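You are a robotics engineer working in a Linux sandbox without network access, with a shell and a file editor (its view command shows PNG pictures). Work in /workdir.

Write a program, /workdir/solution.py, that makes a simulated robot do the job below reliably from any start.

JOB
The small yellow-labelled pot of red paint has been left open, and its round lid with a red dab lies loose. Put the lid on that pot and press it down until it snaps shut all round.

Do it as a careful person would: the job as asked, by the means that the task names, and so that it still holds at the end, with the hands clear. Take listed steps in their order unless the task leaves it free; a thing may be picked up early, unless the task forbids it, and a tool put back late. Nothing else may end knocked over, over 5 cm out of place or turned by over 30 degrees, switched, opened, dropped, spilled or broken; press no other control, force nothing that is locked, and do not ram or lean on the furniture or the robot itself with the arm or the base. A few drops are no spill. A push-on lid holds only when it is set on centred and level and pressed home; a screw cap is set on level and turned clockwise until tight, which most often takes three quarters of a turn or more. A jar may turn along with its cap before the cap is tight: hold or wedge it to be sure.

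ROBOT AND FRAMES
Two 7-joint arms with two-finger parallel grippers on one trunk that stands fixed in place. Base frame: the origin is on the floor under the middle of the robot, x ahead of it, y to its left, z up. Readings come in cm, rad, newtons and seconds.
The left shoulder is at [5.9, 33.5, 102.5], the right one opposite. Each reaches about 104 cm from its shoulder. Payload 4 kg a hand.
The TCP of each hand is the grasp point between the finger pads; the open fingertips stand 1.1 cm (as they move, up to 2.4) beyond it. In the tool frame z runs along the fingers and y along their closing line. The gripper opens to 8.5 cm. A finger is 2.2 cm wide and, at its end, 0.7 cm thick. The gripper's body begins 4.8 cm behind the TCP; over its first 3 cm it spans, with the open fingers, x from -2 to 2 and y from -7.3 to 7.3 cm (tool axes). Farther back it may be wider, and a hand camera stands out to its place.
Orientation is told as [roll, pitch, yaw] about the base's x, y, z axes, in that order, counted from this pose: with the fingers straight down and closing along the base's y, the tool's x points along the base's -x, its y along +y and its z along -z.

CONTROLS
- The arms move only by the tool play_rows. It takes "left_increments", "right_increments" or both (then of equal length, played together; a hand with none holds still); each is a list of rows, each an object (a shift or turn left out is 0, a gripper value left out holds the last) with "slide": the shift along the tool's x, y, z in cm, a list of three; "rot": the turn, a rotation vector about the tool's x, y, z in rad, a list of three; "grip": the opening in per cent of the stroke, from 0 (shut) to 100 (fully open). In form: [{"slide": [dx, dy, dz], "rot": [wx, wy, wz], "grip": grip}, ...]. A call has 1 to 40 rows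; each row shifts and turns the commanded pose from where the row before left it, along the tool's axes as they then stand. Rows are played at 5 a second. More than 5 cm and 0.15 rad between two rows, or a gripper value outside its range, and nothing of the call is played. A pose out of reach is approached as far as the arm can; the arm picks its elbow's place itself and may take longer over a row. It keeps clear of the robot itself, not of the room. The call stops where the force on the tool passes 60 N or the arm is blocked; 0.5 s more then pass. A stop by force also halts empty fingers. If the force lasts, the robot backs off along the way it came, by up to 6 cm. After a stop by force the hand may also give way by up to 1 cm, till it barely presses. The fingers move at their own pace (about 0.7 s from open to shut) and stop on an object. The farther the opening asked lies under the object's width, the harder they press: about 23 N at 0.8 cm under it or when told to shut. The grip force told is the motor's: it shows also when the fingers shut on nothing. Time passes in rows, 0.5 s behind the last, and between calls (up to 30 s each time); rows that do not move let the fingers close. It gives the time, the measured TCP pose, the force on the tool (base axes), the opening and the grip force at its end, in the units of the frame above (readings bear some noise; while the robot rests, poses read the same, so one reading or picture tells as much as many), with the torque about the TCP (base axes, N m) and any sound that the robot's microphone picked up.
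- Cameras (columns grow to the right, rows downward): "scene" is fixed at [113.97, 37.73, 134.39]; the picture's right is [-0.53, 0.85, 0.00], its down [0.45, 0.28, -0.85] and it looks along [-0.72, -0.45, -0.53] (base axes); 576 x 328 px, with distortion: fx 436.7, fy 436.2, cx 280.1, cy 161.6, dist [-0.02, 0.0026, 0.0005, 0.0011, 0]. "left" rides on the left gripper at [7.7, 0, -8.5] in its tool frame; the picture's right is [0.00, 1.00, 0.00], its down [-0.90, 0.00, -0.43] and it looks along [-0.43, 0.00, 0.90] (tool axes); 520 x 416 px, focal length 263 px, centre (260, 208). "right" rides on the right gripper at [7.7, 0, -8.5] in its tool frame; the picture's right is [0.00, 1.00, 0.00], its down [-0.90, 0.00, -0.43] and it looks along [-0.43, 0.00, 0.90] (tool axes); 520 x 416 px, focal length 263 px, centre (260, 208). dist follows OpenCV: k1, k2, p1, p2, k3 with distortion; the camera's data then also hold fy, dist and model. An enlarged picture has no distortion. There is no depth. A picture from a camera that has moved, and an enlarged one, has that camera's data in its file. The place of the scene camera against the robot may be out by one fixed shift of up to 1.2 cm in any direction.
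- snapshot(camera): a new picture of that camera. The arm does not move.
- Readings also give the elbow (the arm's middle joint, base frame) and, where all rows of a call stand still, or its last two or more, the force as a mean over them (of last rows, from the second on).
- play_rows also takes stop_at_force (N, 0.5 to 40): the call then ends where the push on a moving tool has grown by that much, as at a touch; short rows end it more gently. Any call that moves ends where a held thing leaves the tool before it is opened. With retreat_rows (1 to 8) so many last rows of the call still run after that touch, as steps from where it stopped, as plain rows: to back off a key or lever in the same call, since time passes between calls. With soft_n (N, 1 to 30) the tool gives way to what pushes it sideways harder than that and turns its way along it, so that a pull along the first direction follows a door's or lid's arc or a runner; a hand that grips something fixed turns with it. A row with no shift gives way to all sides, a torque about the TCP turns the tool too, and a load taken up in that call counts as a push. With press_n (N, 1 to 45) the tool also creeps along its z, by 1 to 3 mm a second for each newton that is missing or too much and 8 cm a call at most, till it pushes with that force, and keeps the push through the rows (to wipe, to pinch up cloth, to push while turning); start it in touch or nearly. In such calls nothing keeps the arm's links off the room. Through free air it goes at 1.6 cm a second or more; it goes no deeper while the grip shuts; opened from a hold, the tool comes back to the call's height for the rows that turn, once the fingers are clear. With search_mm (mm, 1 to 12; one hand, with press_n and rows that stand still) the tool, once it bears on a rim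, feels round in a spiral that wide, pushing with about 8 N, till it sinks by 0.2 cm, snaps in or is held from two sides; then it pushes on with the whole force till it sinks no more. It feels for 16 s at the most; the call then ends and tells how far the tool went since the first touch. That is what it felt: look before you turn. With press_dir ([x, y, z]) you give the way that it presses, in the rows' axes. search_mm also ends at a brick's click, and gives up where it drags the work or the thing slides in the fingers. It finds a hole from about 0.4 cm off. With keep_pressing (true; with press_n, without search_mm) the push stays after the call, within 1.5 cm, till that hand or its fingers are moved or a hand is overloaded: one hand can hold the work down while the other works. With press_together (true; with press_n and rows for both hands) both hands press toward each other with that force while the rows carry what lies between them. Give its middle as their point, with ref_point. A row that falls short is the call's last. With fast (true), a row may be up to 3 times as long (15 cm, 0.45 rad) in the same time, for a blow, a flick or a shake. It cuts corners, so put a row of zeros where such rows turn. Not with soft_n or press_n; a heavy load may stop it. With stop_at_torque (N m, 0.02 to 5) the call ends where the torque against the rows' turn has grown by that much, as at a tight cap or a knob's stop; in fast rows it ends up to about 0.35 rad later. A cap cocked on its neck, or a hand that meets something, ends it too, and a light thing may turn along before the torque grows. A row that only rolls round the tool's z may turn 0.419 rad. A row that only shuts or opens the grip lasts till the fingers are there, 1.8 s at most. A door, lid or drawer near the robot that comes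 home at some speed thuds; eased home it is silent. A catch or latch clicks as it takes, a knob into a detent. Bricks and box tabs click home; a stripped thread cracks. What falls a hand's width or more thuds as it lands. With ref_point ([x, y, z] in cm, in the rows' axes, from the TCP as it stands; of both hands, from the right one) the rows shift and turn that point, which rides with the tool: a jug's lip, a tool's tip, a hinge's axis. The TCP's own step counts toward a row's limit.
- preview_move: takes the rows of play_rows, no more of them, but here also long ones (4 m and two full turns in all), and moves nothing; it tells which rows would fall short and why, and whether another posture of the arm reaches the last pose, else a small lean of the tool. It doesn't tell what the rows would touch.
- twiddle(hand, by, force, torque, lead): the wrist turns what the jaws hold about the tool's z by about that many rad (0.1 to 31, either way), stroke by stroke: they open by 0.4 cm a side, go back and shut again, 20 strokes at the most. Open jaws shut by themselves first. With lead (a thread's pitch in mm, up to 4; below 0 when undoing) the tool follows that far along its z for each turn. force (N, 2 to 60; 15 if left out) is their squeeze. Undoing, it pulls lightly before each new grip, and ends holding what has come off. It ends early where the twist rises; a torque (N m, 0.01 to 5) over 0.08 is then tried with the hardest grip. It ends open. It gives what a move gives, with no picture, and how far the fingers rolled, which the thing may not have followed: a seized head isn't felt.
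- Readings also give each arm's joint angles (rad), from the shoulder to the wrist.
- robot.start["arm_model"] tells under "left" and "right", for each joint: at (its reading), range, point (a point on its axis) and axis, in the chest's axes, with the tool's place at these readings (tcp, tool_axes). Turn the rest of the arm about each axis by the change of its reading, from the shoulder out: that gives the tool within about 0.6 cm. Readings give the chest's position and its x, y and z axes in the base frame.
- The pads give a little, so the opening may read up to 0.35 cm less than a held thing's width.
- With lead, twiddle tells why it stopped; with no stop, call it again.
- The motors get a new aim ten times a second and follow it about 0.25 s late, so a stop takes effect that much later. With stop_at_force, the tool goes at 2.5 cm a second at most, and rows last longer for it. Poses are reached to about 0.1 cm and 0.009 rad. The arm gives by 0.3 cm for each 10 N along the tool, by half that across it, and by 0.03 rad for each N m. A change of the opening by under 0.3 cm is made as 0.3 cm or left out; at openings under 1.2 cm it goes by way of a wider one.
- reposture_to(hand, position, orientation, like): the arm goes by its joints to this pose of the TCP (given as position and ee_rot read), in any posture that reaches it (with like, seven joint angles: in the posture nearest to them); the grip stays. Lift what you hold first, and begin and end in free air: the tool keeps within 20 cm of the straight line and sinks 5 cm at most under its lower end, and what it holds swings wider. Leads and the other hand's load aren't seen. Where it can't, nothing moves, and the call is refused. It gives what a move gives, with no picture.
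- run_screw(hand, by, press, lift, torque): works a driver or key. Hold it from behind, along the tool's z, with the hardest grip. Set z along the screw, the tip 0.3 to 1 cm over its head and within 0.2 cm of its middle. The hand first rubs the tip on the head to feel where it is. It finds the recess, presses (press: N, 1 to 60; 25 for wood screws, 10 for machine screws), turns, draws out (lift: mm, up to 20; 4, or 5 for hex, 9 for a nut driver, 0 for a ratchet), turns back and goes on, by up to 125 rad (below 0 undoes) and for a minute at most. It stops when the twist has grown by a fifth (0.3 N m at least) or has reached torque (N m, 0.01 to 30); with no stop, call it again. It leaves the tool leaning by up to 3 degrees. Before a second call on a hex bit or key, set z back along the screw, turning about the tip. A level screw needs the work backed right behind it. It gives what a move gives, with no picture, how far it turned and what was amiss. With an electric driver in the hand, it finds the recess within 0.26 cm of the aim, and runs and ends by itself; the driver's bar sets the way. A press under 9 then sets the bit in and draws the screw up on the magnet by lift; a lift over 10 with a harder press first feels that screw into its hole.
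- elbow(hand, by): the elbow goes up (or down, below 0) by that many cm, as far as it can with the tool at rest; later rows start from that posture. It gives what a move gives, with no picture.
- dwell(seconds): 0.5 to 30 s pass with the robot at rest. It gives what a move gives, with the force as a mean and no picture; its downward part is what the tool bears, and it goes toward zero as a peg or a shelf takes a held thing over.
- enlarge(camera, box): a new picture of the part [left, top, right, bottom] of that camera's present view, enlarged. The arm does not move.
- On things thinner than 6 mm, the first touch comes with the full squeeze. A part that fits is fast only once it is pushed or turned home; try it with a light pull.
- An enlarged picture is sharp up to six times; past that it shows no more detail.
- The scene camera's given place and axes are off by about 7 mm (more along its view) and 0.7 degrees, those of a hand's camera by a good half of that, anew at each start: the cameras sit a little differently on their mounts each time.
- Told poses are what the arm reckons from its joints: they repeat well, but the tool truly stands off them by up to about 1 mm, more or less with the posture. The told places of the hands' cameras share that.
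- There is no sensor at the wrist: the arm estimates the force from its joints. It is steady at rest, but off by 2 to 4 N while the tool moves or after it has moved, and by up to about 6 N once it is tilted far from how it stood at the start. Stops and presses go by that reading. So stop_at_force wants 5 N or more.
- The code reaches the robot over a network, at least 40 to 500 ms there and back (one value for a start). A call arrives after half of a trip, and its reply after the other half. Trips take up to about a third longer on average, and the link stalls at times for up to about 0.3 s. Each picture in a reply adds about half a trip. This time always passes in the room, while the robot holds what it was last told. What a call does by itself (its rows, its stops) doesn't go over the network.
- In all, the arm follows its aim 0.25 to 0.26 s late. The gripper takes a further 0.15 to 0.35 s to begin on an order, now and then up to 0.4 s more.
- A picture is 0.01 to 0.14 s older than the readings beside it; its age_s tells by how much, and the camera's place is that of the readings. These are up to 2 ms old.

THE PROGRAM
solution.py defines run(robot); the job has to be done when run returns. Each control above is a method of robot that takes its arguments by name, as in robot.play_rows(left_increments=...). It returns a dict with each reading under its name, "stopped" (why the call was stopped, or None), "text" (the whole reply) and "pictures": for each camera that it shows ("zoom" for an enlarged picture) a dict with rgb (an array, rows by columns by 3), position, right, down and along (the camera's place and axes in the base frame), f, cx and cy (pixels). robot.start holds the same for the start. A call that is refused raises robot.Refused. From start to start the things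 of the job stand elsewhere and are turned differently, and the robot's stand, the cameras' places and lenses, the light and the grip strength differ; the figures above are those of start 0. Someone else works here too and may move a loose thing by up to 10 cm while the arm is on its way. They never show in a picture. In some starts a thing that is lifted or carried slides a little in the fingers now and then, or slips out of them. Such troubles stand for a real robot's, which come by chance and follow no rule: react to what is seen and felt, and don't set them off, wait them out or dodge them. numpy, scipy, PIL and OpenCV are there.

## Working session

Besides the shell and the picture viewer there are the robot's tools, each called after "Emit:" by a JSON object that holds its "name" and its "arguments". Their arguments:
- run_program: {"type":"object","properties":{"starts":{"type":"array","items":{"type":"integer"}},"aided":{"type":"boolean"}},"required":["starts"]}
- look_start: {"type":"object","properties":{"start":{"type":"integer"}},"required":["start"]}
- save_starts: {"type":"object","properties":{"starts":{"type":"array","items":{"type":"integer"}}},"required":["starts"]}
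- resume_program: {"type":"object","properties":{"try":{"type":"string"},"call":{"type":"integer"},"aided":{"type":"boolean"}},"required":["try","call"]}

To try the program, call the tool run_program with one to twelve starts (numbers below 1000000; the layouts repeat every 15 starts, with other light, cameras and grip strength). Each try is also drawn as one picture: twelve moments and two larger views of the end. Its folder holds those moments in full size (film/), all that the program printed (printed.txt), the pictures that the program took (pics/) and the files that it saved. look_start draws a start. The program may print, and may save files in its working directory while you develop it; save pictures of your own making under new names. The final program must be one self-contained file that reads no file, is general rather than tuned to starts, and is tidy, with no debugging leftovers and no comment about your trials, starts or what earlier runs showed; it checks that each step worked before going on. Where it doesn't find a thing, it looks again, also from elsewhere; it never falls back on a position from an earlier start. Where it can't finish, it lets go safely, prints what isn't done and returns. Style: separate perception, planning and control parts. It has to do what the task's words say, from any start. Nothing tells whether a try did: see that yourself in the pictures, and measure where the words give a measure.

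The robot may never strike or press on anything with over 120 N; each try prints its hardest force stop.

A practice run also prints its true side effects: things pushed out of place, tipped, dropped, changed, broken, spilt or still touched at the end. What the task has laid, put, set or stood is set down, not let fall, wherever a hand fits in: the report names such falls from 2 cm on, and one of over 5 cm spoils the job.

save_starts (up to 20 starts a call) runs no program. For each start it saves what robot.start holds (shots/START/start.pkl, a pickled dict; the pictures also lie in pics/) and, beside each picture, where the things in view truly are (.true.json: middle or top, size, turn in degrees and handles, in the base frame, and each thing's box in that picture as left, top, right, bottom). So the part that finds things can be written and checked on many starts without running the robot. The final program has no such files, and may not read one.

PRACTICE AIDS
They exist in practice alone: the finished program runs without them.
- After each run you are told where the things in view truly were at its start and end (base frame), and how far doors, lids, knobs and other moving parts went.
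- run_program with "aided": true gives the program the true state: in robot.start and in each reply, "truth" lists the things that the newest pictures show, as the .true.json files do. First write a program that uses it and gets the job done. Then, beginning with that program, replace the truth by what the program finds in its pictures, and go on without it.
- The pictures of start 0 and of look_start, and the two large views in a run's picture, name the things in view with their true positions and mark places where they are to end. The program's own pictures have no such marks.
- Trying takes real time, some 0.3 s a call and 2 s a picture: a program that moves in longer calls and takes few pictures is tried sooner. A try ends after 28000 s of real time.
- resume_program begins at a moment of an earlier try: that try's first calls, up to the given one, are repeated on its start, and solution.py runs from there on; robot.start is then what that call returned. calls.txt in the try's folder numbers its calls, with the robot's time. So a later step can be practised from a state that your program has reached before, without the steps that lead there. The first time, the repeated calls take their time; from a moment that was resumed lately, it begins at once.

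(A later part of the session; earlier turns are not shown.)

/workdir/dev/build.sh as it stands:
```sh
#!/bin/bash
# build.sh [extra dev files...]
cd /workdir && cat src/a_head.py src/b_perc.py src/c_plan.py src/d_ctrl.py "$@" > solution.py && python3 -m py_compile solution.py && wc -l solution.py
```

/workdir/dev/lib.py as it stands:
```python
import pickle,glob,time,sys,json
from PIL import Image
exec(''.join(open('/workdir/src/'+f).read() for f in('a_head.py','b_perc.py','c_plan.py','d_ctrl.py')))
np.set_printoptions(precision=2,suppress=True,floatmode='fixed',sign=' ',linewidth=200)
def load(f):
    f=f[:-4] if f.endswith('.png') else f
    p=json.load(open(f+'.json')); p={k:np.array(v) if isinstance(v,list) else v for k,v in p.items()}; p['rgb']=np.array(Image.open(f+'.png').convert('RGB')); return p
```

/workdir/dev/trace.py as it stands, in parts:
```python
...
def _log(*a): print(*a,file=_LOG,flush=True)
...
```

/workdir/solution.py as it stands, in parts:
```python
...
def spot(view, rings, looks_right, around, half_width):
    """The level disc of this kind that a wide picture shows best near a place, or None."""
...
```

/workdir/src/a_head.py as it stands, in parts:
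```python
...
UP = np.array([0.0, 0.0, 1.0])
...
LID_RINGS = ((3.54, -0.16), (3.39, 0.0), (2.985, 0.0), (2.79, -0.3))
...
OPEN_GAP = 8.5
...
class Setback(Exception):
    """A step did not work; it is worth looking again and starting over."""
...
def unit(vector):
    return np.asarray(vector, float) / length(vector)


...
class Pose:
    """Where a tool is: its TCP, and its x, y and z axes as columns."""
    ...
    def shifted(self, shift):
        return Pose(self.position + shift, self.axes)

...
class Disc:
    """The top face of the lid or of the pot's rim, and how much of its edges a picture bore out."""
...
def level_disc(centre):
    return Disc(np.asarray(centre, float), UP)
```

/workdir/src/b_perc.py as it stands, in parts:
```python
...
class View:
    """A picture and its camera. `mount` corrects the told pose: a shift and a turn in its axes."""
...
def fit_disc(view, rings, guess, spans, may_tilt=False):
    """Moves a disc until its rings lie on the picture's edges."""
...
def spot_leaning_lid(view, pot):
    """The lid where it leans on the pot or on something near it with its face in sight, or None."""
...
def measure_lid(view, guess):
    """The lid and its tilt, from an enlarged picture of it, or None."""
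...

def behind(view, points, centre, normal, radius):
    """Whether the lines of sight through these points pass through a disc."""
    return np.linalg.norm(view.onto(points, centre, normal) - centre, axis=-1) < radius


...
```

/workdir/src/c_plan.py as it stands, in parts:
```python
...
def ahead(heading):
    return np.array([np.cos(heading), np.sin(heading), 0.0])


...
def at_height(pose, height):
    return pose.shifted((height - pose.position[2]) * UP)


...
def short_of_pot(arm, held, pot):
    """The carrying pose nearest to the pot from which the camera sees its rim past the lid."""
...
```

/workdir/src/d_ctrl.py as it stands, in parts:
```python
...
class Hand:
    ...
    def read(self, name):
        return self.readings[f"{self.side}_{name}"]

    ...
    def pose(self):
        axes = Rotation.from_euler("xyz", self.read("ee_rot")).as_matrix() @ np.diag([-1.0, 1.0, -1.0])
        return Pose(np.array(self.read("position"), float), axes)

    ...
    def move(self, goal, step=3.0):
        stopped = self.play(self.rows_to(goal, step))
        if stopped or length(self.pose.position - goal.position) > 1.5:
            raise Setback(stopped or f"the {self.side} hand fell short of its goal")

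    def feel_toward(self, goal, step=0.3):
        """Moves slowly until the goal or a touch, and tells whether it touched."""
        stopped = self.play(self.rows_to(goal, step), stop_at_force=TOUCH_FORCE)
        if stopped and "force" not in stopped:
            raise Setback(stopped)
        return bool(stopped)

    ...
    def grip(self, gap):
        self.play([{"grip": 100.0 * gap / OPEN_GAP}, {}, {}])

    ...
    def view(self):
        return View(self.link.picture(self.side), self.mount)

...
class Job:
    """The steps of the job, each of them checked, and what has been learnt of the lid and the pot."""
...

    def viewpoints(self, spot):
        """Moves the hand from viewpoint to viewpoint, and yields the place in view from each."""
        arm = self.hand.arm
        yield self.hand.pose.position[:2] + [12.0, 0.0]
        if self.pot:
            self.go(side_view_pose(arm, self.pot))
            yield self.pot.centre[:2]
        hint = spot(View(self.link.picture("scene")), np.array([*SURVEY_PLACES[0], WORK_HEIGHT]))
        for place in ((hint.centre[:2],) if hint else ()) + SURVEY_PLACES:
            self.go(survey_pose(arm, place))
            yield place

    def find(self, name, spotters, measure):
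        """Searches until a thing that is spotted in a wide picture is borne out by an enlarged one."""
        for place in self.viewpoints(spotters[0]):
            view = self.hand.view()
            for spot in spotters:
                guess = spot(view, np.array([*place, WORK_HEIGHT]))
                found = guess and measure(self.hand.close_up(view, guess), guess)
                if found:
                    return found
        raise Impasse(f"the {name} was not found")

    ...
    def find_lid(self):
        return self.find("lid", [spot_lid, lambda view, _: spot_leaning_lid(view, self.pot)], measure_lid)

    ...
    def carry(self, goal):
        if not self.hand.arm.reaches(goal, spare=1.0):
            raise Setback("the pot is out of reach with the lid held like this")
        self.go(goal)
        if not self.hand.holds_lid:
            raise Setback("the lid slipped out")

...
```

View /workdir/runs/016_start137/pics/040_right.png

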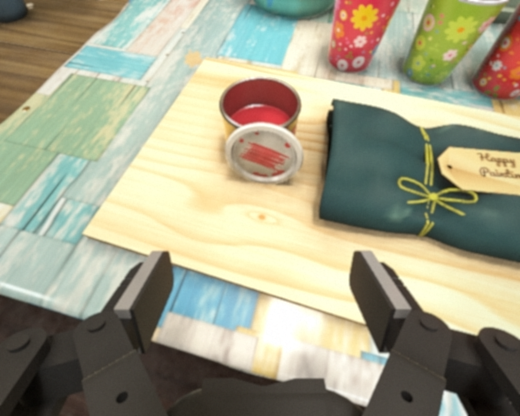

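```bash
cd /workdir && ls runs/016_start137/pics | head -80; cat runs/016_start137/trace.txt | cut -c1-220 | sed -n 25,90p
```

```text
000_left.json
000_left.png
000_right.json
000_right.png
000_scene.json
000_scene.png
008_right.json
008_right.png
009_zoom.json
009_zoom.png
010_right.json
010_right.png
011_zoom.json
011_zoom.png
014_right.json
014_right.png
015_zoom.json
015_zoom.png
016_right.json
016_right.png
017_zoom.json
017_zoom.png
021_right.json
021_right.png
022_zoom.json
022_zoom.png
028_right.json
028_right.png
029_zoom.json
029_zoom.png
034_right.json
034_right.png
037_right.json
037_right.png
040_right.json
040_right.png
041_zoom.json
041_zoom.png
042_zoom.json
042_zoom.png
044_scene.json
044_scene.png
046_right.json
046_right.png
047_zoom.json
047_zoom.png
050_right.json
050_right.png
053_right.json
053_right.png
056_right.json
056_right.png
057_zoom.json
057_zoom.png
060_right.json
060_right.png
17 view<pick_up | pot [74.7, -15.2, 80.0]/0 lid [72.0, 7.0, 76.4]/0
18 enlarged<close_up<pick_up | pot [74.7, -15.2, 80.0]/0 lid [72.0, 7.0, 76.4]/0
      measure_lid 0.2s [71.96  7.08 76.73] tilt 0.6 s0.93 err [-0.04  0.08 -0.07]
19 feel_toward<pinch<pick_up r p[72.04, 7.01, 77.94] rot[-0.014, 0.351, -2.597] F[-0.2, 1.9, 1.5] gap 8.52/0 | pot [74.7, -15.2, 80.0]/0 lid [72.0, 7.0, 76.4]/0
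20 grip<pinch<pick_up r p[72.02, 7.12, 77.98] rot[-0.004, 0.351, -2.593] F[0.2, 1.2, 1.6] gap 6.96/26 | pot [74.7, -15.2, 80.0]/0 lid [72.0, 7.0, 76.4]/1
21 move<rise<go<carry r p[72.03, 7.09, 85.7] rot[-0.004, 0.354, -2.594] F[1.1, 0.3, 0.0] gap 6.96/26 | pot [74.7, -15.2, 80.0]/0 lid [72.0, 7.0, 84.2]/1
22 move<go<carry<measure_rim r p[67.42, -17.05, 85.81] rot[0.003, 0.356, -2.883] F[0.6, 1.1, 0.0] gap 6.96/26 | pot [74.7, -15.2, 80.0]/0 lid [67.3, -17.1, 84.3]/1
23 view<measure_rim<set_on | pot [74.7, -15.2, 80.0]/0 lid [67.3, -17.1, 84.3]/1
24 enlarged<close_up<measure_rim<set_on | pot [74.7, -15.2, 80.0]/0 lid [67.3, -17.1, 84.3]/1
      measure_pot 0.2s [ 74.67 -15.09  82.75] tilt 0.0 s0.95 err [-0.03  0.11 -0.15]
25 move<rise<go<carry r p[67.39, -17.06, 86.44] rot[0.002, 0.356, -2.883] F[0.7, 1.0, -0.2] gap 6.96/26 | pot [74.7, -15.2, 80.0]/0 lid [67.3, -17.1, 84.9]/1
26 move<go<carry<_drop r p[70.9, -16.12, 86.62] rot[0.002, 0.358, -2.883] F[1.2, 0.1, -0.1] gap 6.96/26 | pot [74.7, -15.2, 80.0]/0 lid [70.8, -16.2, 85.1]/1
27 grip<_drop<set_on r p[70.9, -16.12, 86.63] rot[0.002, 0.358, -2.883] F[1.2, 0.1, 0.0] gap 8.52/0 | pot [74.7, -15.2, 80.0]/0 lid [70.6, -16.6, 80.5]/83
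28 view<_drop<set_on | pot [74.7, -15.2, 80.0]/0 lid [70.6, -16.6, 80.5]/83
--- dropped 3.9777585133047046 {'name': 'red paint pot lid', 'centre': [70.6, -16.6, 80.5], 'size': [7.0, 7.0, 0.8], 'yaw': -86.0, 'tilt': 83, 'foot_top_z': [75.8, 85.2]} [74.7, -15.2, 80.0]
29 grip<let_go r p[70.9, -16.12, 86.63] rot[0.002, 0.358, -2.883] F[1.2, 0.2, 0.0] gap 8.52/0 | pot [74.7, -15.2, 80.0]/0 lid [70.6, -16.6, 80.5]/83
30 move<rise<let_go r p[70.94, -16.11, 88.43] rot[0.002, 0.358, -2.883] F[1.4, 0.4, 1.4] gap 8.52/0 | pot [74.7, -15.2, 80.0]/0 lid [70.6, -16.6, 80.5]/83
31 view<find<find_lid | pot [74.7, -15.2, 80.0]/0 lid [70.6, -16.6, 80.5]/83
      spot_lid 0.6s None
      spot_leaning_lid 3.9s None
32 move<go<viewpoints<find r p[57.97, -19.53, 87.23] rot[0.0, 0.951, -2.883] F[0.0, 0.7, 0.4] gap 8.52/0 | pot [74.7, -15.2, 80.0]/0 lid [70.6, -16.6, 80.5]/83
33 view<find<find_lid | pot [74.7, -15.2, 80.0]/0 lid [70.6, -16.6, 80.5]/83
      spot_lid 0.6s [ 70.16 -16.32  81.32] tilt 0.0 s0.48 err [-0.44  0.28  0.42]
34 enlarged<close_up<find<find_lid | pot [74.7, -15.2, 80.0]/0 lid [70.6, -16.6, 80.5]/83
      measure_lid 1.8s None
      spot_leaning_lid 3.6s [ 71.78 -16.02  79.40] tilt 12.9 s0.50 err [ 1.18  0.67 -1.49]
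35 enlarged<close_up<find<find_lid | pot [74.7, -15.2, 80.0]/0 lid [70.6, -16.6, 80.5]/83
      measure_lid 1.9s None
36 viewpoints<find<find_lid | pot [74.7, -15.2, 80.0]/0 lid [70.6, -16.6, 80.5]/83
      spot_lid 0.7s None
37 move<go<viewpoints<find r p[61.12, -7.78, 101.56] rot[0.002, 0.552, -2.711] F[-0.2, -0.6, 0.8] gap 8.52/0 | pot [74.7, -15.2, 80.0]/0 lid [70.6, -16.6, 80.5]/83
38 view<find<find_lid | pot [74.7, -15.2, 80.0]/0 lid [70.6, -16.6, 80.5]/83
      spot_lid 0.7s None
      spot_leaning_lid 4.4s [ 70.37 -17.05  79.21] tilt 72.8 s0.41 err [ 0.15 -0.44 -1.41]
39 enlarged<close_up<find<find_lid | pot [74.7, -15.2, 80.0]/0 lid [70.6, -16.6, 80.5]/83
      measure_lid 1.9s None
40 move<go<viewpoints<find r p[63.48, 13.28, 101.52] rot[0.002, 0.55, -2.463] F[-0.2, 0.3, 0.6] gap 8.52/0 | pot [74.7, -15.2, 80.0]/0 lid [70.6, -16.6, 80.5]/83
41 view<find<find_lid | pot [74.7, -15.2, 80.0]/0 lid [70.6, -16.6, 80.5]/83
      spot_lid 0.7s None
      spot_leaning_lid 4.3s None
42 move<go<viewpoints<find r p[59.45, -27.14, 101.41] rot[-0.004, 0.552, -3.032] F[0.8, 0.6, -0.2] gap 8.52/0 | pot [74.7, -15.2, 80.0]/0 lid [70.6, -16.6, 80.5]/83
43 view<find<find_lid | pot [74.7, -15.2, 80.0]/0 lid [70.6, -16.6, 80.5]/83
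      spot_lid 0.8s None
      spot_leaning_lid 4.7s None
44 move<go<viewpoints<find r p[45.96, -9.51, 101.49] rot[0.0, 0.55, -2.607] F[0.0, 0.5, 0.6] gap 8.52/0 | pot [74.7, -15.2, 80.0]/0 lid [70.6, -16.6, 80.5]/83
45 view<find<find_lid | pot [74.7, -15.2, 80.0]/0 lid [70.6, -16.6, 80.5]/83
      spot_lid 0.7s None
      spot_leaning_lid 4.1s [ 70.83 -16.70  80.09] tilt 32.3 s0.61 err [ 0.11 -0.27 -0.75]
46 enlarged<close_up<find<find_lid | pot [74.7, -15.2, 80.0]/0 lid [70.6, -16.6, 80.5]/83
      measure_lid 1.9s None
47 move<go<viewpoints<find r p[77.47, -6.48, 101.41] rot[-0.003, 0.548, -2.78] F[0.3, 2.5, 0.8] gap 8.52/0 | pot [74.7, -15.2, 80.0]/0 lid [70.6, -16.6, 80.5]/83
48 view<find<find_lid | pot [74.7, -15.2, 80.0]/0 lid [70.6, -16.6, 80.5]/83
      spot_lid 0.7s None
      spot_leaning_lid 4.2s None
49 grip<let_go<withdraw r p[77.47, -6.47, 101.45] rot[-0.003, 0.548, -2.78] F[0.3, 2.5, 0.7] gap 8.52/0 | pot [74.7, -15.2, 80.0]/0 lid [70.6, -16.6, 80.5]/83
50 move<go<withdraw r p[61.1, -7.74, 101.52] rot[0.004, 0.548, -2.71] F[-0.2, 1.6, 0.1] gap 8.52/0 | pot [74.7, -15.2, 80.0]/0 lid [70.6, -16.6, 80.5]/83
```

```bash
cd /workdir && cat > /tmp/t.py <<'E'
exec(open('/workdir/dev/lib.py').read())
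d='runs/016_start137/pics/'
pot=level_disc([74.67,-15.09,82.75])
for w,z in (('040_right','042_zoom'),('046_right','047_zoom'),('056_right','057_zoom')):
    v=View(load(d+w)); g=spot_leaning_lid(v,pot); zv=View(load(d+z))
    print(w,g.centre,np.degrees(g.tilt),g.support)
    s=unit(v.position-g.centre); m=2*(g.normal@s)*s-g.normal
    g2=Disc(g.centre,m); print(' mirror tilt',np.degrees(g2.tilt))
    f=fit_disc(v,LID_RINGS[::2],g2,(0.3,0.2,0.15),may_tilt=True); print(' refit',f.centre,np.degrees(f.tilt),f.support,f.lowest)
    for gg in (g,g2,f):
        r=measure_lid(zv,gg); print('  ',r and (r.centre,np.degrees(r.tilt),r.support))
E
python3 /tmp/t.py
```

```text
040_right [ 72.28 -15.81  78.64] 11.76971437595327 0.4949551820755005
 mirror tilt 70.64338864459471
 refit [ 72.50 -15.72  78.50] 70.22646262675953 0.3263331353664398 74.93717957506145
   None
   (array([ 70.52, -16.46,  79.94]), np.float64(82.04801187852489), 0.8553151488304138)
   (array([ 70.52, -16.46,  79.94]), np.float64(82.05420999387876), 0.8553050756454468)
046_right [ 70.55 -16.99  78.75] 72.81925139276765 0.4088449776172638
 mirror tilt 55.1455780397239
 refit [ 70.36 -17.03  79.22] 55.79458747163541 0.2696129381656647 75.87771596612637
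   None
   None
   None
056_right [ 71.05 -16.81  79.04] 82.49843382407302 0.561825692653656
 mirror tilt 24.4435852964939
 refit [ 71.36 -16.89  78.59] 25.805094515189282 0.4572947919368744 76.34710451563762
   None
   None
   None
```

```bash
cd /workdir && python3 - <<'E'
p='src/b_perc.py'; s=open(p).read()
s=s.replace('''def behind(view, points, centre, normal, radius):''','''def measure_lid_either_way(view, guess):
    """As measure_lid, for a guess that may have taken the wrong one of a slanted circle's two normals."""
    sight = unit(view.position - guess.centre)
    mirrored = Disc(guess.centre, 2 * (guess.normal @ sight) * sight - guess.normal)
    return measure_lid(view, guess) or measure_lid(view, mirrored)


def behind(view, points, centre, normal, radius):''')
open(p,'w').write(s)
p='src/d_ctrl.py'; s=open(p).read()
s=s.replace('''        return self.find("lid", [spot_lid, lambda view, _: spot_leaning_lid(view, self.pot)], measure_lid)''','''        spotters = [spot_lid, lambda view, _: spot_leaning_lid(view, self.pot)]
        return self.find("lid", spotters, measure_lid_either_way)''')
open(p,'w').write(s)
E
cat > dev/moved.py <<'E'


# emulate a thing being moved by corrupting what the program believes
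_st={}
def _plan(self):
    if not _st:
        g=np.random.default_rng(int(self.link.start['pictures']['scene']['rgb'].sum()))
        a=g.uniform(0,2*np.pi); _st['shift']=g.uniform(2,10)*ahead(a)
        _st['stage']=g.choice(['lid_found','lid_examined','lid_pinch','pot_found','pot_examined','pot_measured'])
        print('EMULATE',_st['stage'],_st['shift'].round(1))
    return _st
def _hit(self,stage):
    s=_plan(self)
    if s['stage']==stage and not s.get('done'):
        s['done']=1; _log('--- moved',stage,s['shift']); return s['shift']
    return np.zeros(3)
def _sh(d,v): return Disc(d.centre+v,d.normal,d.support)
_fl,_fp,_ex,_mr,_pi=Job.find_lid,Job.find_pot,Job.examine,Job.measure_rim,Job.pinch
Job.find_lid=lambda self:_sh(_fl(self),_hit(self,'lid_found'))
Job.find_pot=lambda self:_sh(_fp(self),_hit(self,'pot_found'))
def _examine(self,lid):
    r=_ex(self,lid); self.pot=_sh(self.pot,_hit(self,'pot_examined')); return _sh(r,_hit(self,'lid_examined'))
Job.examine=_examine
def _measure_rim(self):
    _mr(self); self.pot=_sh(self.pot,_hit(self,'pot_measured'))
Job.measure_rim=_measure_rim
def _pinch(self,grasp,lid):
    v=_hit(self,'lid_pinch')
    if v.any(): self.hand.move(at_height(self.hand.pose,self.safe_height)); self.hand.move(self.hand.pose.shifted(v)); self.hand.feel_toward(grasp.shifted(v+2*UP),step=0.5)
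    _pi(self,grasp.shifted(v),_sh(lid,v))
Job.pinch=_pinch
E
dev/build.sh dev/trace.py dev/moved.py
```

```text
1062 solution.py
```

Emit:
{"name": "run_program", "arguments": {"starts": [142,143,144,145,146,147,148,149,150,151,152,153], "aided": true}}

```text
start 142: the program ran to its end; ended at 76 s after 56 calls; force stops 0; side effects: none; picture: runs/017_start142/film.png
truly, at the start (base frame, cm): red paint pot middle [83.2, -12.7, 80.0], turned -69.0 degrees; folded apron middle [74.0, -38.6, 79.0], turned -90.0 degrees; gift tag middle [73.8, -41.5, 80.8], turned -82.0 degrees; plywood board middle [73.3, -37.9, 76.5], turned -93.0 degrees; red paint pot lid middle [72.0, 2.0, 76.4], turned -90.0 degrees
truly, at the end (base frame, cm): red paint pot middle [83.2, -12.7, 80.0], turned -69.0 degrees; red paint pot lid middle [83.2, -12.7, 82.9], turned -103.0 degrees; folded apron middle [74.0, -38.6, 79.0], turned -90.0 degrees; plywood board middle [73.3, -37.9, 76.5], turned -93.0 degrees; gift tag middle [73.8, -41.5, 80.8], turned -82.0 degrees; flowered beaker middle [94.7, -28.3, 81.1], turned -65.0 degrees; white paint brush middle [97.6, -27.7, 85.9], turned -78.0 degrees
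EMULATE lid_examined [8.20 4.50 0.00]
Starting over: the lid has moved.
Done: the lid was heard to snap, and sits centred and level on the pot.

start 143: the program ran to its end; ended at 82 s after 56 calls; force stops 0; side effects: none; picture: runs/017_start143/film.png
truly, at the start (base frame, cm): red paint pot middle [85.6, -15.0, 80.0], turned -165.0 degrees
truly, at the end (base frame, cm): red paint pot middle [85.6, -15.1, 80.0], turned -165.0 degrees; red paint pot lid middle [85.6, -15.1, 82.9], turned -104.0 degrees; folded apron middle [84.0, -38.6, 79.0], turned -90.0 degrees
EMULATE pot_measured [-6.30  3.90  0.00]
Done: the lid was heard to snap, and sits centred and level on the pot.

start 144: the program ran to its end; ended at 91 s after 61 calls; force stops 0; side effects: none; picture: runs/017_start144/film.png
truly, at the start (base frame, cm): red paint pot middle [76.7, -14.7, 80.0], turned -7.0 degrees; gift tag middle [73.8, -36.5, 80.8], turned -82.0 degrees; folded apron middle [74.0, -33.6, 79.0], turned -90.0 degrees; plywood board middle [73.3, -32.9, 76.5], turned -93.0 degrees; red paint pot lid middle [72.0, 7.0, 76.4], turned -90.0 degrees
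truly, at the end (base frame, cm): red paint pot middle [76.7, -14.7, 80.0], turned -7.0 degrees; red paint pot lid middle [76.7, -14.7, 82.9], turned -107.0 degrees; folded apron middle [74.0, -33.6, 79.0], turned -90.0 degrees; plywood board middle [73.3, -32.9, 76.5], turned -93.0 degrees; gift tag middle [73.8, -36.5, 80.8], turned -82.0 degrees; flowered beaker middle [94.7, -23.3, 81.1], turned -65.0 degrees; white paint brush middle [97.6, -22.7, 85.9], turned -78.0 degrees
EMULATE lid_pinch [-1.40  3.10  0.00]
Starting over: the fingers did not close on the lid.
Done: the lid was heard to snap, and sits centred and level on the pot.

start 145: the program ran to its end; ended at 106 s after 61 calls; force stops 0; side effects: none; picture: runs/017_start145/film.png
truly, at the start (base frame, cm): red paint pot middle [85.6, -7.8, 80.0], turned 117.0 degrees; red paint pot lid middle [82.0, 12.0, 76.4], turned -90.0 degrees
truly, at the end (base frame, cm): red paint pot middle [85.6, -7.8, 80.0], turned 117.0 degrees; red paint pot lid middle [85.6, -7.8, 82.9], turned -103.0 degrees; folded apron middle [84.1, -28.6, 79.0], turned -90.0 degrees; gift tag middle [83.8, -31.5, 80.8], turned -82.0 degrees; plywood board middle [83.4, -27.9, 76.5], turned -93.0 degrees
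EMULATE lid_pinch [-8.60 -2.70  0.00]
Starting over: the fingers did not close on the lid.
Done: the lid was heard to snap, and sits centred and level on the pot.

start 146: the program ran to its end; ended at 107 s after 58 calls; force stops 0; side effects: none; picture: runs/017_start146/film.png
truly, at the start (base frame, cm): red paint pot middle [81.8, -15.6, 80.0], turned -59.0 degrees
truly, at the end (base frame, cm): red paint pot middle [81.8, -15.7, 80.0], turned -59.0 degrees; red paint pot lid middle [81.8, -15.7, 83.0], turned -105.0 degrees; folded apron middle [84.0, -33.6, 79.0], turned -90.0 degrees; plywood board middle [83.3, -32.9, 76.5], turned -93.0 degrees; gift tag middle [83.8, -36.5, 80.8], turned -82.0 degrees
EMULATE lid_pinch [5.10 1.50 0.00]
Starting over: the right hand fell short of its goal.
Done: the lid was heard to snap, and sits centred and level on the pot.

start 147: the program ran to its end; ended at 71 s after 48 calls; force stops 0; side effects: none; picture: runs/017_start147/film.png
truly, at the start (base frame, cm): red paint pot middle [72.9, -14.6, 80.0], turned -52.0 degrees; red paint pot lid middle [72.0, 7.0, 76.4], turned -90.0 degrees; gift tag middle [73.8, -36.5, 80.8], turned -82.0 degrees; folded apron middle [74.0, -33.6, 79.0], turned -90.0 degrees; plywood board middle [73.3, -32.9, 76.5], turned -93.0 degrees
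truly, at the end (base frame, cm): red paint pot middle [72.9, -14.6, 80.0], turned -52.0 degrees; red paint pot lid middle [72.9, -14.6, 82.9], turned -104.0 degrees; folded apron middle [74.0, -33.6, 79.0], turned -90.0 degrees; plywood board middle [73.3, -32.9, 76.5], turned -93.0 degrees; gift tag middle [73.8, -36.5, 80.8], turned -82.0 degrees; flowered beaker middle [94.7, -23.3, 81.1], turned -65.0 degrees; white paint brush middle [97.6, -22.7, 85.9], turned -78.0 degrees
EMULATE pot_examined [0.40 2.40 0.00]
Done: the lid was heard to snap, and sits centred and level on the pot.

start 148: the program ran to its end; ended at 66 s after 50 calls; force stops 0; side effects: none; picture: runs/017_start148/film.png
truly, at the start (base frame, cm): red paint pot middle [83.2, -5.9, 80.0], turned 64.0 degrees; gift tag middle [73.8, -31.5, 80.8], turned -82.0 degrees; folded apron middle [74.0, -28.6, 79.0], turned -90.0 degrees; plywood board middle [73.3, -27.9, 76.5], turned -93.0 degrees; red paint pot lid middle [72.0, 12.0, 76.4], turned -90.0 degrees
truly, at the end (base frame, cm): red paint pot middle [83.2, -5.8, 80.0], turned 64.0 degrees; red paint pot lid middle [83.2, -5.8, 82.9], turned -99.0 degrees; folded apron middle [74.0, -28.6, 79.0], turned -90.0 degrees; gift tag middle [73.8, -31.5, 80.8], turned -82.0 degrees; plywood board middle [73.3, -27.9, 76.5], turned -93.0 degrees; flowered beaker middle [94.7, -18.3, 81.1], turned -65.0 degrees; white paint brush middle [97.6, -17.7, 85.9], turned -78.0 degrees; flowered beaker middle [94.7, -28.8, 81.1], turned -69.0 degrees
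EMULATE pot_examined [1.10 8.50 0.00]
Done: the lid was heard to snap, and sits centred and level on the pot.

start 149: the program ran to its end; ended at 100 s after 61 calls; force stops 0; side effects: none; picture: runs/017_start149/film.png
truly, at the start (base frame, cm): red paint pot middle [72.3, -12.9, 80.0], turned -125.0 degrees; red paint pot lid middle [72.0, 7.0, 76.4], turned -90.0 degrees; gift tag middle [73.8, -36.5, 80.8], turned -82.0 degrees; folded apron middle [74.0, -33.6, 79.0], turned -90.0 degrees; plywood board middle [73.3, -32.9, 76.5], turned -93.0 degrees
truly, at the end (base frame, cm): red paint pot middle [72.3, -12.9, 80.0], turned -125.0 degrees; red paint pot lid middle [72.3, -12.9, 82.9], turned -103.0 degrees; folded apron middle [74.0, -33.6, 79.0], turned -90.0 degrees; plywood board middle [73.3, -32.9, 76.5], turned -93.0 degrees; gift tag middle [73.8, -36.5, 80.8], turned -82.0 degrees; flowered beaker middle [94.7, -23.3, 81.1], turned -65.0 degrees; white paint brush middle [97.6, -22.7, 85.9], turned -78.0 degrees
EMULATE pot_measured [6.20 1.30 0.00]
Done: the lid was heard to snap, and sits centred and level on the pot.

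start 150: the program ran to its end; ended at 62 s after 45 calls; force stops 0; side effects: none; picture: runs/017_start150/film.png
truly, at the start (base frame, cm): red paint pot middle [76.5, -7.2, 80.0], turned -111.0 degrees; gift tag middle [73.8, -36.5, 80.8], turned -82.0 degrees; folded apron middle [74.0, -33.6, 79.0], turned -90.0 degrees; plywood board middle [73.3, -32.9, 76.5], turned -93.0 degrees; red paint pot lid middle [72.0, 7.0, 76.4], turned -90.0 degrees
truly, at the end (base frame, cm): red paint pot middle [76.5, -7.2, 80.0], turned -111.0 degrees; red paint pot lid middle [76.5, -7.2, 82.9], turned -100.0 degrees; folded apron middle [74.0, -33.6, 79.0], turned -90.0 degrees; plywood board middle [73.3, -32.9, 76.5], turned -93.0 degrees; gift tag middle [73.8, -36.5, 80.8], turned -82.0 degrees; flowered beaker middle [94.7, -23.3, 81.1], turned -65.0 degrees; white paint brush middle [97.6, -22.7, 85.9], turned -78.0 degrees
EMULATE lid_found [-0.80 -3.50  0.00]
Done: the lid was heard to snap, and sits centred and level on the pot.

start 151: the program ran to its end; ended at 66 s after 49 calls; force stops 0; side effects: none; picture: runs/017_start151/film.png
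truly, at the start (base frame, cm): red paint pot middle [84.9, -17.4, 80.0], turned -103.0 degrees
truly, at the end (base frame, cm): red paint pot middle [84.9, -17.4, 80.0], turned -103.0 degrees; red paint pot lid middle [84.9, -17.4, 82.9], turned -105.0 degrees; folded apron middle [79.1, -38.6, 79.0], turned -90.0 degrees; plywood board middle [78.3, -37.9, 76.5], turned -93.0 degrees; gift tag middle [78.8, -41.5, 80.8], turned -82.0 degrees
EMULATE pot_found [2.80 0.10 0.00]
Done: the lid was heard to snap, and sits centred and level on the pot.

start 152: the program ran to its end; ended at 83 s after 56 calls; force stops 0; side effects: none; picture: runs/017_start152/film.png
truly, at the start (base frame, cm): red paint pot middle [74.7, -15.2, 80.0], turned 19.0 degrees; gift tag middle [73.8, -36.5, 80.8], turned -82.0 degrees; folded apron middle [74.1, -33.6, 79.0], turned -90.0 degrees; plywood board middle [73.3, -32.9, 76.5], turned -93.0 degrees
truly, at the end (base frame, cm): red paint pot middle [74.7, -15.2, 80.0], turned 19.0 degrees; red paint pot lid middle [74.7, -15.2, 82.9], turned -105.0 degrees; folded apron middle [74.1, -33.6, 79.0], turned -90.0 degrees; plywood board middle [73.4, -32.9, 76.5], turned -93.0 degrees; gift tag middle [73.8, -36.5, 80.8], turned -82.0 degrees; flowered beaker middle [94.7, -23.3, 81.1], turned -65.0 degrees; white paint brush middle [97.6, -22.7, 85.9], turned -78.0 degrees
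EMULATE lid_examined [-6.80  1.20  0.00]
Starting over: the lid has moved.
Done: the lid was heard to snap, and sits centred and level on the pot.

start 153: the program ran to its end; ended at 72 s after 50 calls; force stops 0; side effects: none; picture: runs/017_start153/film.png
truly, at the start (base frame, cm): red paint pot middle [83.9, -8.5, 80.0], turned 109.0 degrees; red paint pot lid middle [77.0, 7.0, 76.4], turned -90.0 degrees; gift tag middle [78.8, -36.5, 80.8], turned -82.0 degrees; folded apron middle [79.0, -33.6, 79.0], turned -90.0 degrees; plywood board middle [78.3, -32.9, 76.5], turned -93.0 degrees
truly, at the end (base frame, cm): red paint pot middle [83.9, -8.5, 80.0], turned 109.0 degrees; red paint pot lid middle [83.9, -8.5, 82.9], turned -102.0 degrees; folded apron middle [79.0, -33.6, 79.0], turned -90.0 degrees; plywood board middle [78.3, -32.9, 76.5], turned -93.0 degrees; gift tag middle [78.8, -36.5, 80.8], turned -82.0 degrees
EMULATE pot_examined [-4.50  2.60  0.00]
Done: the lid was heard to snap, and sits centred and level on the pot.
```

```bash
cd /workdir && cat > dev/drop2.py <<'E'


# release the lid somewhere along the carry, as a slip would
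_mr=Job.measure_rim; _done=[]
def _drop(self):
    if _done: return _mr(self)
    _done.append(1); g=np.random.default_rng(int(self.link.start['pictures']['scene']['rgb'].sum()))
    a=at_height(self.hand.pose,self.safe_height); b=short_of_pot(self.hand.arm,self.held,self.pot)
    t=g.uniform(0.15,0.85)
    self.carry(Pose(a.position+t*(b.position-a.position),b.axes))
    self.hand.grip(OPEN_GAP); self.hand.view(); _log('--- dropped',t,_T['lid'],_T['pot']['centre']); print('drop %.2f'%t,_T['lid']['centre'],_T['lid']['tilt'])
    raise Setback('dropped')
Job.measure_rim=_drop
E
dev/build.sh dev/trace.py dev/drop2.py
```

```text
1044 solution.py
```

Emit:
{"name": "run_program", "arguments": {"starts": [154,155,156,157,158,159,160,161,162,163,164,165], "aided": true}}

```text
start 154: the program ran to its end; ended at 83 s after 62 calls; force stops 0; side effects: none; picture: runs/018_start154/film.png
truly, at the start (base frame, cm): red paint pot middle [85.9, -10.1, 80.0], turned -112.0 degrees; red paint pot lid middle [77.0, 7.0, 76.4], turned -90.0 degrees
truly, at the end (base frame, cm): red paint pot middle [85.9, -10.2, 80.0], turned -111.0 degrees; red paint pot lid middle [85.9, -10.2, 82.9], turned -98.0 degrees; folded apron middle [79.0, -33.6, 79.0], turned -90.0 degrees; plywood board middle [78.3, -32.9, 76.5], turned -93.0 degrees; gift tag middle [78.8, -36.5, 80.8], turned -82.0 degrees
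drop 0.82 [78.3, -9.1, 77.5] 0
Starting over: dropped.
Done: the lid was heard to snap, and sits centred and level on the pot.

start 155: the program ran to its end; ended at 91 s after 62 calls; force stops 0; side effects: none; picture: runs/018_start155/film.png
truly, at the start (base frame, cm): red paint pot middle [76.8, -13.3, 80.0], turned 64.0 degrees; gift tag middle [78.8, -36.5, 80.8], turned -82.0 degrees; folded apron middle [79.1, -33.6, 79.0], turned -90.0 degrees; plywood board middle [78.3, -32.9, 76.5], turned -93.0 degrees; red paint pot lid middle [77.0, 7.0, 76.4], turned -90.0 degrees
truly, at the end (base frame, cm): red paint pot middle [76.8, -13.3, 80.0], turned 64.0 degrees; red paint pot lid middle [76.8, -13.3, 82.9], turned -65.0 degrees; folded apron middle [79.1, -33.6, 79.0], turned -90.0 degrees; plywood board middle [78.3, -32.9, 76.5], turned -93.0 degrees; gift tag middle [78.8, -36.5, 80.8], turned -82.0 degrees
drop 0.54 [72.7, -5.0, 77.5] 0
Starting over: dropped.
Done: the lid was heard to snap, and sits centred and level on the pot.

start 156: the program ran to its end; ended at 100 s after 59 calls; force stops 0; side effects: none; picture: runs/018_start156/film.png
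truly, at the start (base frame, cm): red paint pot middle [74.6, -10.7, 80.0], turned -76.0 degrees; gift tag middle [83.8, -31.5, 80.8], turned -82.0 degrees; folded apron middle [84.0, -28.6, 79.0], turned -90.0 degrees; plywood board middle [83.3, -27.9, 76.5], turned -93.0 degrees
truly, at the end (base frame, cm): red paint pot middle [74.6, -10.7, 80.0], turned -76.0 degrees; red paint pot lid middle [74.6, -10.7, 82.9], turned -98.0 degrees; folded apron middle [84.0, -28.6, 79.0], turned -90.0 degrees; gift tag middle [83.8, -31.5, 80.8], turned -82.0 degrees; plywood board middle [83.3, -27.9, 76.5], turned -93.0 degrees
Starting over: stopped in row 5 (right hand): the held thing left the tool; the commanded pose is now the measured one.
Done: the lid was heard to snap, and sits centred and level on the pot.

start 157: the program ran to its end; ended at 85 s after 62 calls; force stops 0; side effects: none; picture: runs/018_start157/film.png
truly, at the start (base frame, cm): red paint pot middle [83.2, -12.7, 80.0], turned -69.0 degrees; gift tag middle [73.8, -41.5, 80.8], turned -82.0 degrees; folded apron middle [74.0, -38.6, 79.0], turned -90.0 degrees; red paint pot lid middle [72.0, 2.0, 76.4], turned -90.0 degrees; plywood board middle [73.3, -37.9, 76.5], turned -93.0 degrees
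truly, at the end (base frame, cm): red paint pot middle [83.1, -12.7, 80.0], turned -69.0 degrees; red paint pot lid middle [83.1, -12.7, 82.9], turned -105.0 degrees; folded apron middle [74.0, -38.6, 79.0], turned -90.0 degrees; plywood board middle [73.3, -37.9, 76.5], turned -93.0 degrees; gift tag middle [73.8, -41.5, 80.8], turned -82.0 degrees; flowered beaker middle [94.7, -28.3, 81.1], turned -65.0 degrees; white paint brush middle [97.6, -27.7, 85.9], turned -78.0 degrees
drop 0.59 [74.3, -7.0, 77.2] 17
Starting over: dropped.
Done: the lid was heard to snap, and sits centred and level on the pot.

start 158: the program ran to its end; ended at 89 s after 62 calls; force stops 0; side effects: none; picture: runs/018_start158/film.png
truly, at the start (base frame, cm): red paint pot middle [85.6, -15.0, 80.0], turned -165.0 degrees; red paint pot lid middle [82.0, 2.0, 76.4], turned -90.0 degrees; gift tag middle [83.8, -41.5, 80.8], turned -82.0 degrees; folded apron middle [84.0, -38.6, 79.0], turned -90.0 degrees
truly, at the end (base frame, cm): red paint pot middle [85.6, -15.0, 80.0], turned -165.0 degrees; red paint pot lid middle [85.6, -15.0, 82.9], turned -82.0 degrees; folded apron middle [84.0, -38.6, 79.0], turned -90.0 degrees; plywood board middle [83.3, -37.9, 76.5], turned -93.0 degrees
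drop 0.53 [79.6, -9.2, 77.5] 0
Starting over: dropped.
Done: the lid was heard to snap, and sits centred and level on the pot.

start 159: the program ran to its end; ended at 88 s after 62 calls; force stops 0; side effects: none; picture: runs/018_start159/film.png
truly, at the start (base frame, cm): red paint pot middle [76.7, -14.7, 80.0], turned -7.0 degrees; gift tag middle [73.8, -36.5, 80.8], turned -82.0 degrees; folded apron middle [74.0, -33.6, 79.0], turned -90.0 degrees; plywood board middle [73.3, -32.9, 76.5], turned -93.0 degrees; red paint pot lid middle [72.0, 7.0, 76.4], turned -90.0 degrees
truly, at the end (base frame, cm): red paint pot middle [76.7, -14.7, 80.0], turned -7.0 degrees; red paint pot lid middle [76.7, -14.7, 83.0], turned -66.0 degrees; folded apron middle [74.0, -33.6, 79.0], turned -90.0 degrees; plywood board middle [73.3, -32.9, 76.5], turned -93.0 degrees; gift tag middle [73.8, -36.5, 80.8], turned -82.0 degrees; flowered beaker middle [94.7, -23.3, 81.1], turned -65.0 degrees; white paint brush middle [97.6, -22.7, 85.9], turned -78.0 degrees
drop 0.79 [69.5, -12.5, 77.5] 0
Starting over: dropped.
Done: the lid was heard to snap, and sits centred and level on the pot.

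start 160: the program ran to its end; ended at 99 s after 62 calls; force stops 0; side effects: none; picture: runs/018_start160/film.png
truly, at the start (base frame, cm): red paint pot middle [85.6, -7.8, 80.0], turned 117.0 degrees
truly, at the end (base frame, cm): red paint pot middle [85.6, -7.9, 80.0], turned 117.0 degrees; red paint pot lid middle [85.6, -7.9, 82.9], turned -88.0 degrees; folded apron middle [84.0, -28.6, 79.0], turned -90.0 degrees; gift tag middle [83.8, -31.5, 80.8], turned -82.0 degrees; plywood board middle [83.3, -27.9, 76.5], turned -93.0 degrees
drop 0.51 [79.8, 0.6, 77.5] 0
Starting over: dropped.
Done: the lid was heard to snap, and sits centred and level on the pot.

start 161: the program ran to its end; ended at 87 s after 63 calls; force stops 0; side effects: none; picture: runs/018_start161/film.png
truly, at the start (base frame, cm): red paint pot middle [81.8, -15.6, 80.0], turned -59.0 degrees; gift tag middle [83.8, -36.5, 80.8], turned -82.0 degrees; folded apron middle [84.0, -33.6, 79.0], turned -90.0 degrees
truly, at the end (base frame, cm): red paint pot middle [81.7, -15.8, 80.0], turned -60.0 degrees; red paint pot lid middle [81.7, -15.8, 82.9], turned -86.0 degrees; folded apron middle [84.0, -33.6, 79.0], turned -90.0 degrees; plywood board middle [83.3, -32.9, 76.5], turned -93.0 degrees; gift tag middle [83.8, -36.5, 80.8], turned -82.0 degrees
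drop 0.57 [77.4, -7.0, 77.5] 0
Starting over: dropped.
Done: the lid was heard to snap, and sits centred and level on the pot.

start 162: the program ran to its end; ended at 87 s after 62 calls; force stops 0; side effects: none; picture: runs/018_start162/film.png
truly, at the start (base frame, cm): red paint pot middle [72.9, -14.6, 80.0], turned -52.0 degrees; gift tag middle [73.8, -36.5, 80.8], turned -82.0 degrees; folded apron middle [74.0, -33.6, 79.0], turned -90.0 degrees; plywood board middle [73.3, -32.9, 76.5], turned -93.0 degrees; red paint pot lid middle [72.0, 7.0, 76.4], turned -90.0 degrees
truly, at the end (base frame, cm): red paint pot middle [72.9, -14.6, 80.0], turned -52.0 degrees; red paint pot lid middle [72.9, -14.6, 82.9], turned -76.0 degrees; folded apron middle [74.0, -33.6, 79.0], turned -90.0 degrees; plywood board middle [73.3, -32.9, 76.5], turned -93.0 degrees; gift tag middle [73.8, -36.5, 80.8], turned -82.0 degrees; flowered beaker middle [94.7, -23.3, 81.1], turned -65.0 degrees; white paint brush middle [97.6, -22.7, 85.9], turned -78.0 degrees
drop 0.48 [69.0, -5.3, 77.5] 0
Starting over: dropped.
Done: the lid was heard to snap, and sits centred and level on the pot.

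start 163: the program ran to its end; ended at 86 s after 62 calls; force stops 0; side effects: none; picture: runs/018_start163/film.png
truly, at the start (base frame, cm): red paint pot middle [83.2, -5.9, 80.0], turned 64.0 degrees; gift tag middle [73.8, -31.5, 80.8], turned -82.0 degrees; folded apron middle [74.0, -28.6, 79.0], turned -90.0 degrees; plywood board middle [73.3, -27.9, 76.5], turned -93.0 degrees; red paint pot lid middle [72.0, 12.0, 76.4], turned -90.0 degrees
truly, at the end (base frame, cm): red paint pot middle [83.2, -5.9, 80.0], turned 64.0 degrees; red paint pot lid middle [83.2, -5.9, 82.9], turned -112.0 degrees; folded apron middle [74.0, -28.6, 79.0], turned -90.0 degrees; gift tag middle [73.8, -31.5, 80.8], turned -82.0 degrees; plywood board middle [73.3, -27.9, 76.5], turned -93.0 degrees; flowered beaker middle [94.7, -18.3, 81.1], turned -65.0 degrees; white paint brush middle [97.6, -17.7, 85.9], turned -78.0 degrees; flowered beaker middle [94.7, -28.8, 81.1], turned -69.0 degrees; pink-flecked paint brush middle [97.7, -28.7, 86.2], turned -90.0 degrees
drop 0.58 [74.1, 0.4, 77.5] 0
Starting over: dropped.
Done: the lid was heard to snap, and sits centred and level on the pot.

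start 164: the program ran to its end; ended at 103 s after 75 calls; force stops 0; side effects: none; picture: runs/018_start164/film.png
truly, at the start (base frame, cm): red paint pot middle [72.3, -12.9, 80.0], turned -125.0 degrees; gift tag middle [73.8, -36.5, 80.8], turned -82.0 degrees; folded apron middle [74.0, -33.6, 79.0], turned -90.0 degrees; plywood board middle [73.3, -32.9, 76.5], turned -93.0 degrees
truly, at the end (base frame, cm): red paint pot middle [72.3, -12.9, 80.0], turned -125.0 degrees; red paint pot lid middle [72.3, -12.9, 82.9], turned -99.0 degrees; gift tag middle [73.8, -36.5, 80.8], turned -82.0 degrees; folded apron middle [74.0, -33.6, 79.0], turned -90.0 degrees; plywood board middle [73.3, -32.9, 76.5], turned -93.0 degrees
drop 0.72 [66.7, -8.3, 77.5] 0
Starting over: dropped.
Starting over: the other hand is better placed.
Done: the lid was heard to snap, and sits centred and level on the pot.

start 165: the program ran to its end; ended at 114 s after 73 calls; force stops 0; side effects: none; picture: runs/018_start165/film.png
truly, at the start (base frame, cm): red paint pot middle [76.5, -7.2, 80.0], turned -111.0 degrees; red paint pot lid middle [72.0, 7.0, 76.4], turned -90.0 degrees; folded apron middle [74.0, -33.6, 79.0], turned -90.0 degrees; gift tag middle [73.8, -36.5, 80.8], turned -82.0 degrees; plywood board middle [73.3, -32.9, 76.5], turned -93.0 degrees
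truly, at the end (base frame, cm): red paint pot middle [76.5, -7.2, 80.0], turned -112.0 degrees; red paint pot lid middle [76.5, -7.2, 82.9], turned -61.0 degrees; folded apron middle [74.0, -33.6, 79.0], turned -90.0 degrees; plywood board middle [73.3, -32.9, 76.5], turned -93.0 degrees; gift tag middle [73.8, -36.5, 80.8], turned -82.0 degrees; flowered beaker middle [94.7, -23.3, 81.1], turned -65.0 degrees; white paint brush middle [97.6, -22.7, 85.9], turned -78.0 degrees
drop 0.63 [71.5, -4.5, 79.8] 51
Starting over: dropped.
Done: the lid was heard to snap, and sits centred and level on the pot.
```

```bash
cd /workdir && python3 - <<'E'
p='src/d_ctrl.py'; s=open(p).read()
s=s.replace('def viewpoints(self, spot):','def viewpoints(self, spotter):')
s=s.replace('hint = spot(View(','hint = spotter(View(')
s=s.replace('''            for spot in spotters:
                guess = spot(view''','''            for spotter in spotters:
                guess = spotter(view''')
open(p,'w').write(s)
E
dev/build.sh; python3 -m pyflakes solution.py 2>&1 | head; python3 - <<'E'
import ast,re
s=open('/workdir/solution.py').read(); t=ast.parse(s)
names=set()
for n in ast.walk(t):
    if isinstance(n,(ast.FunctionDef,ast.ClassDef)): names.add(n.name)
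for n in t.body:
    if isinstance(n,ast.Assign):
        for x in ast.walk(n.targets[0]):
            if isinstance(x,ast.Name): names.add(x.id)
print([n for n in names if len(re.findall(r'\b'+n+r'\b',s))<2]); print(max(len(l) for l in s.split('\n')))
E
```

```text
995 solution.py
python3.13: No module named pyflakes
[]
116
```

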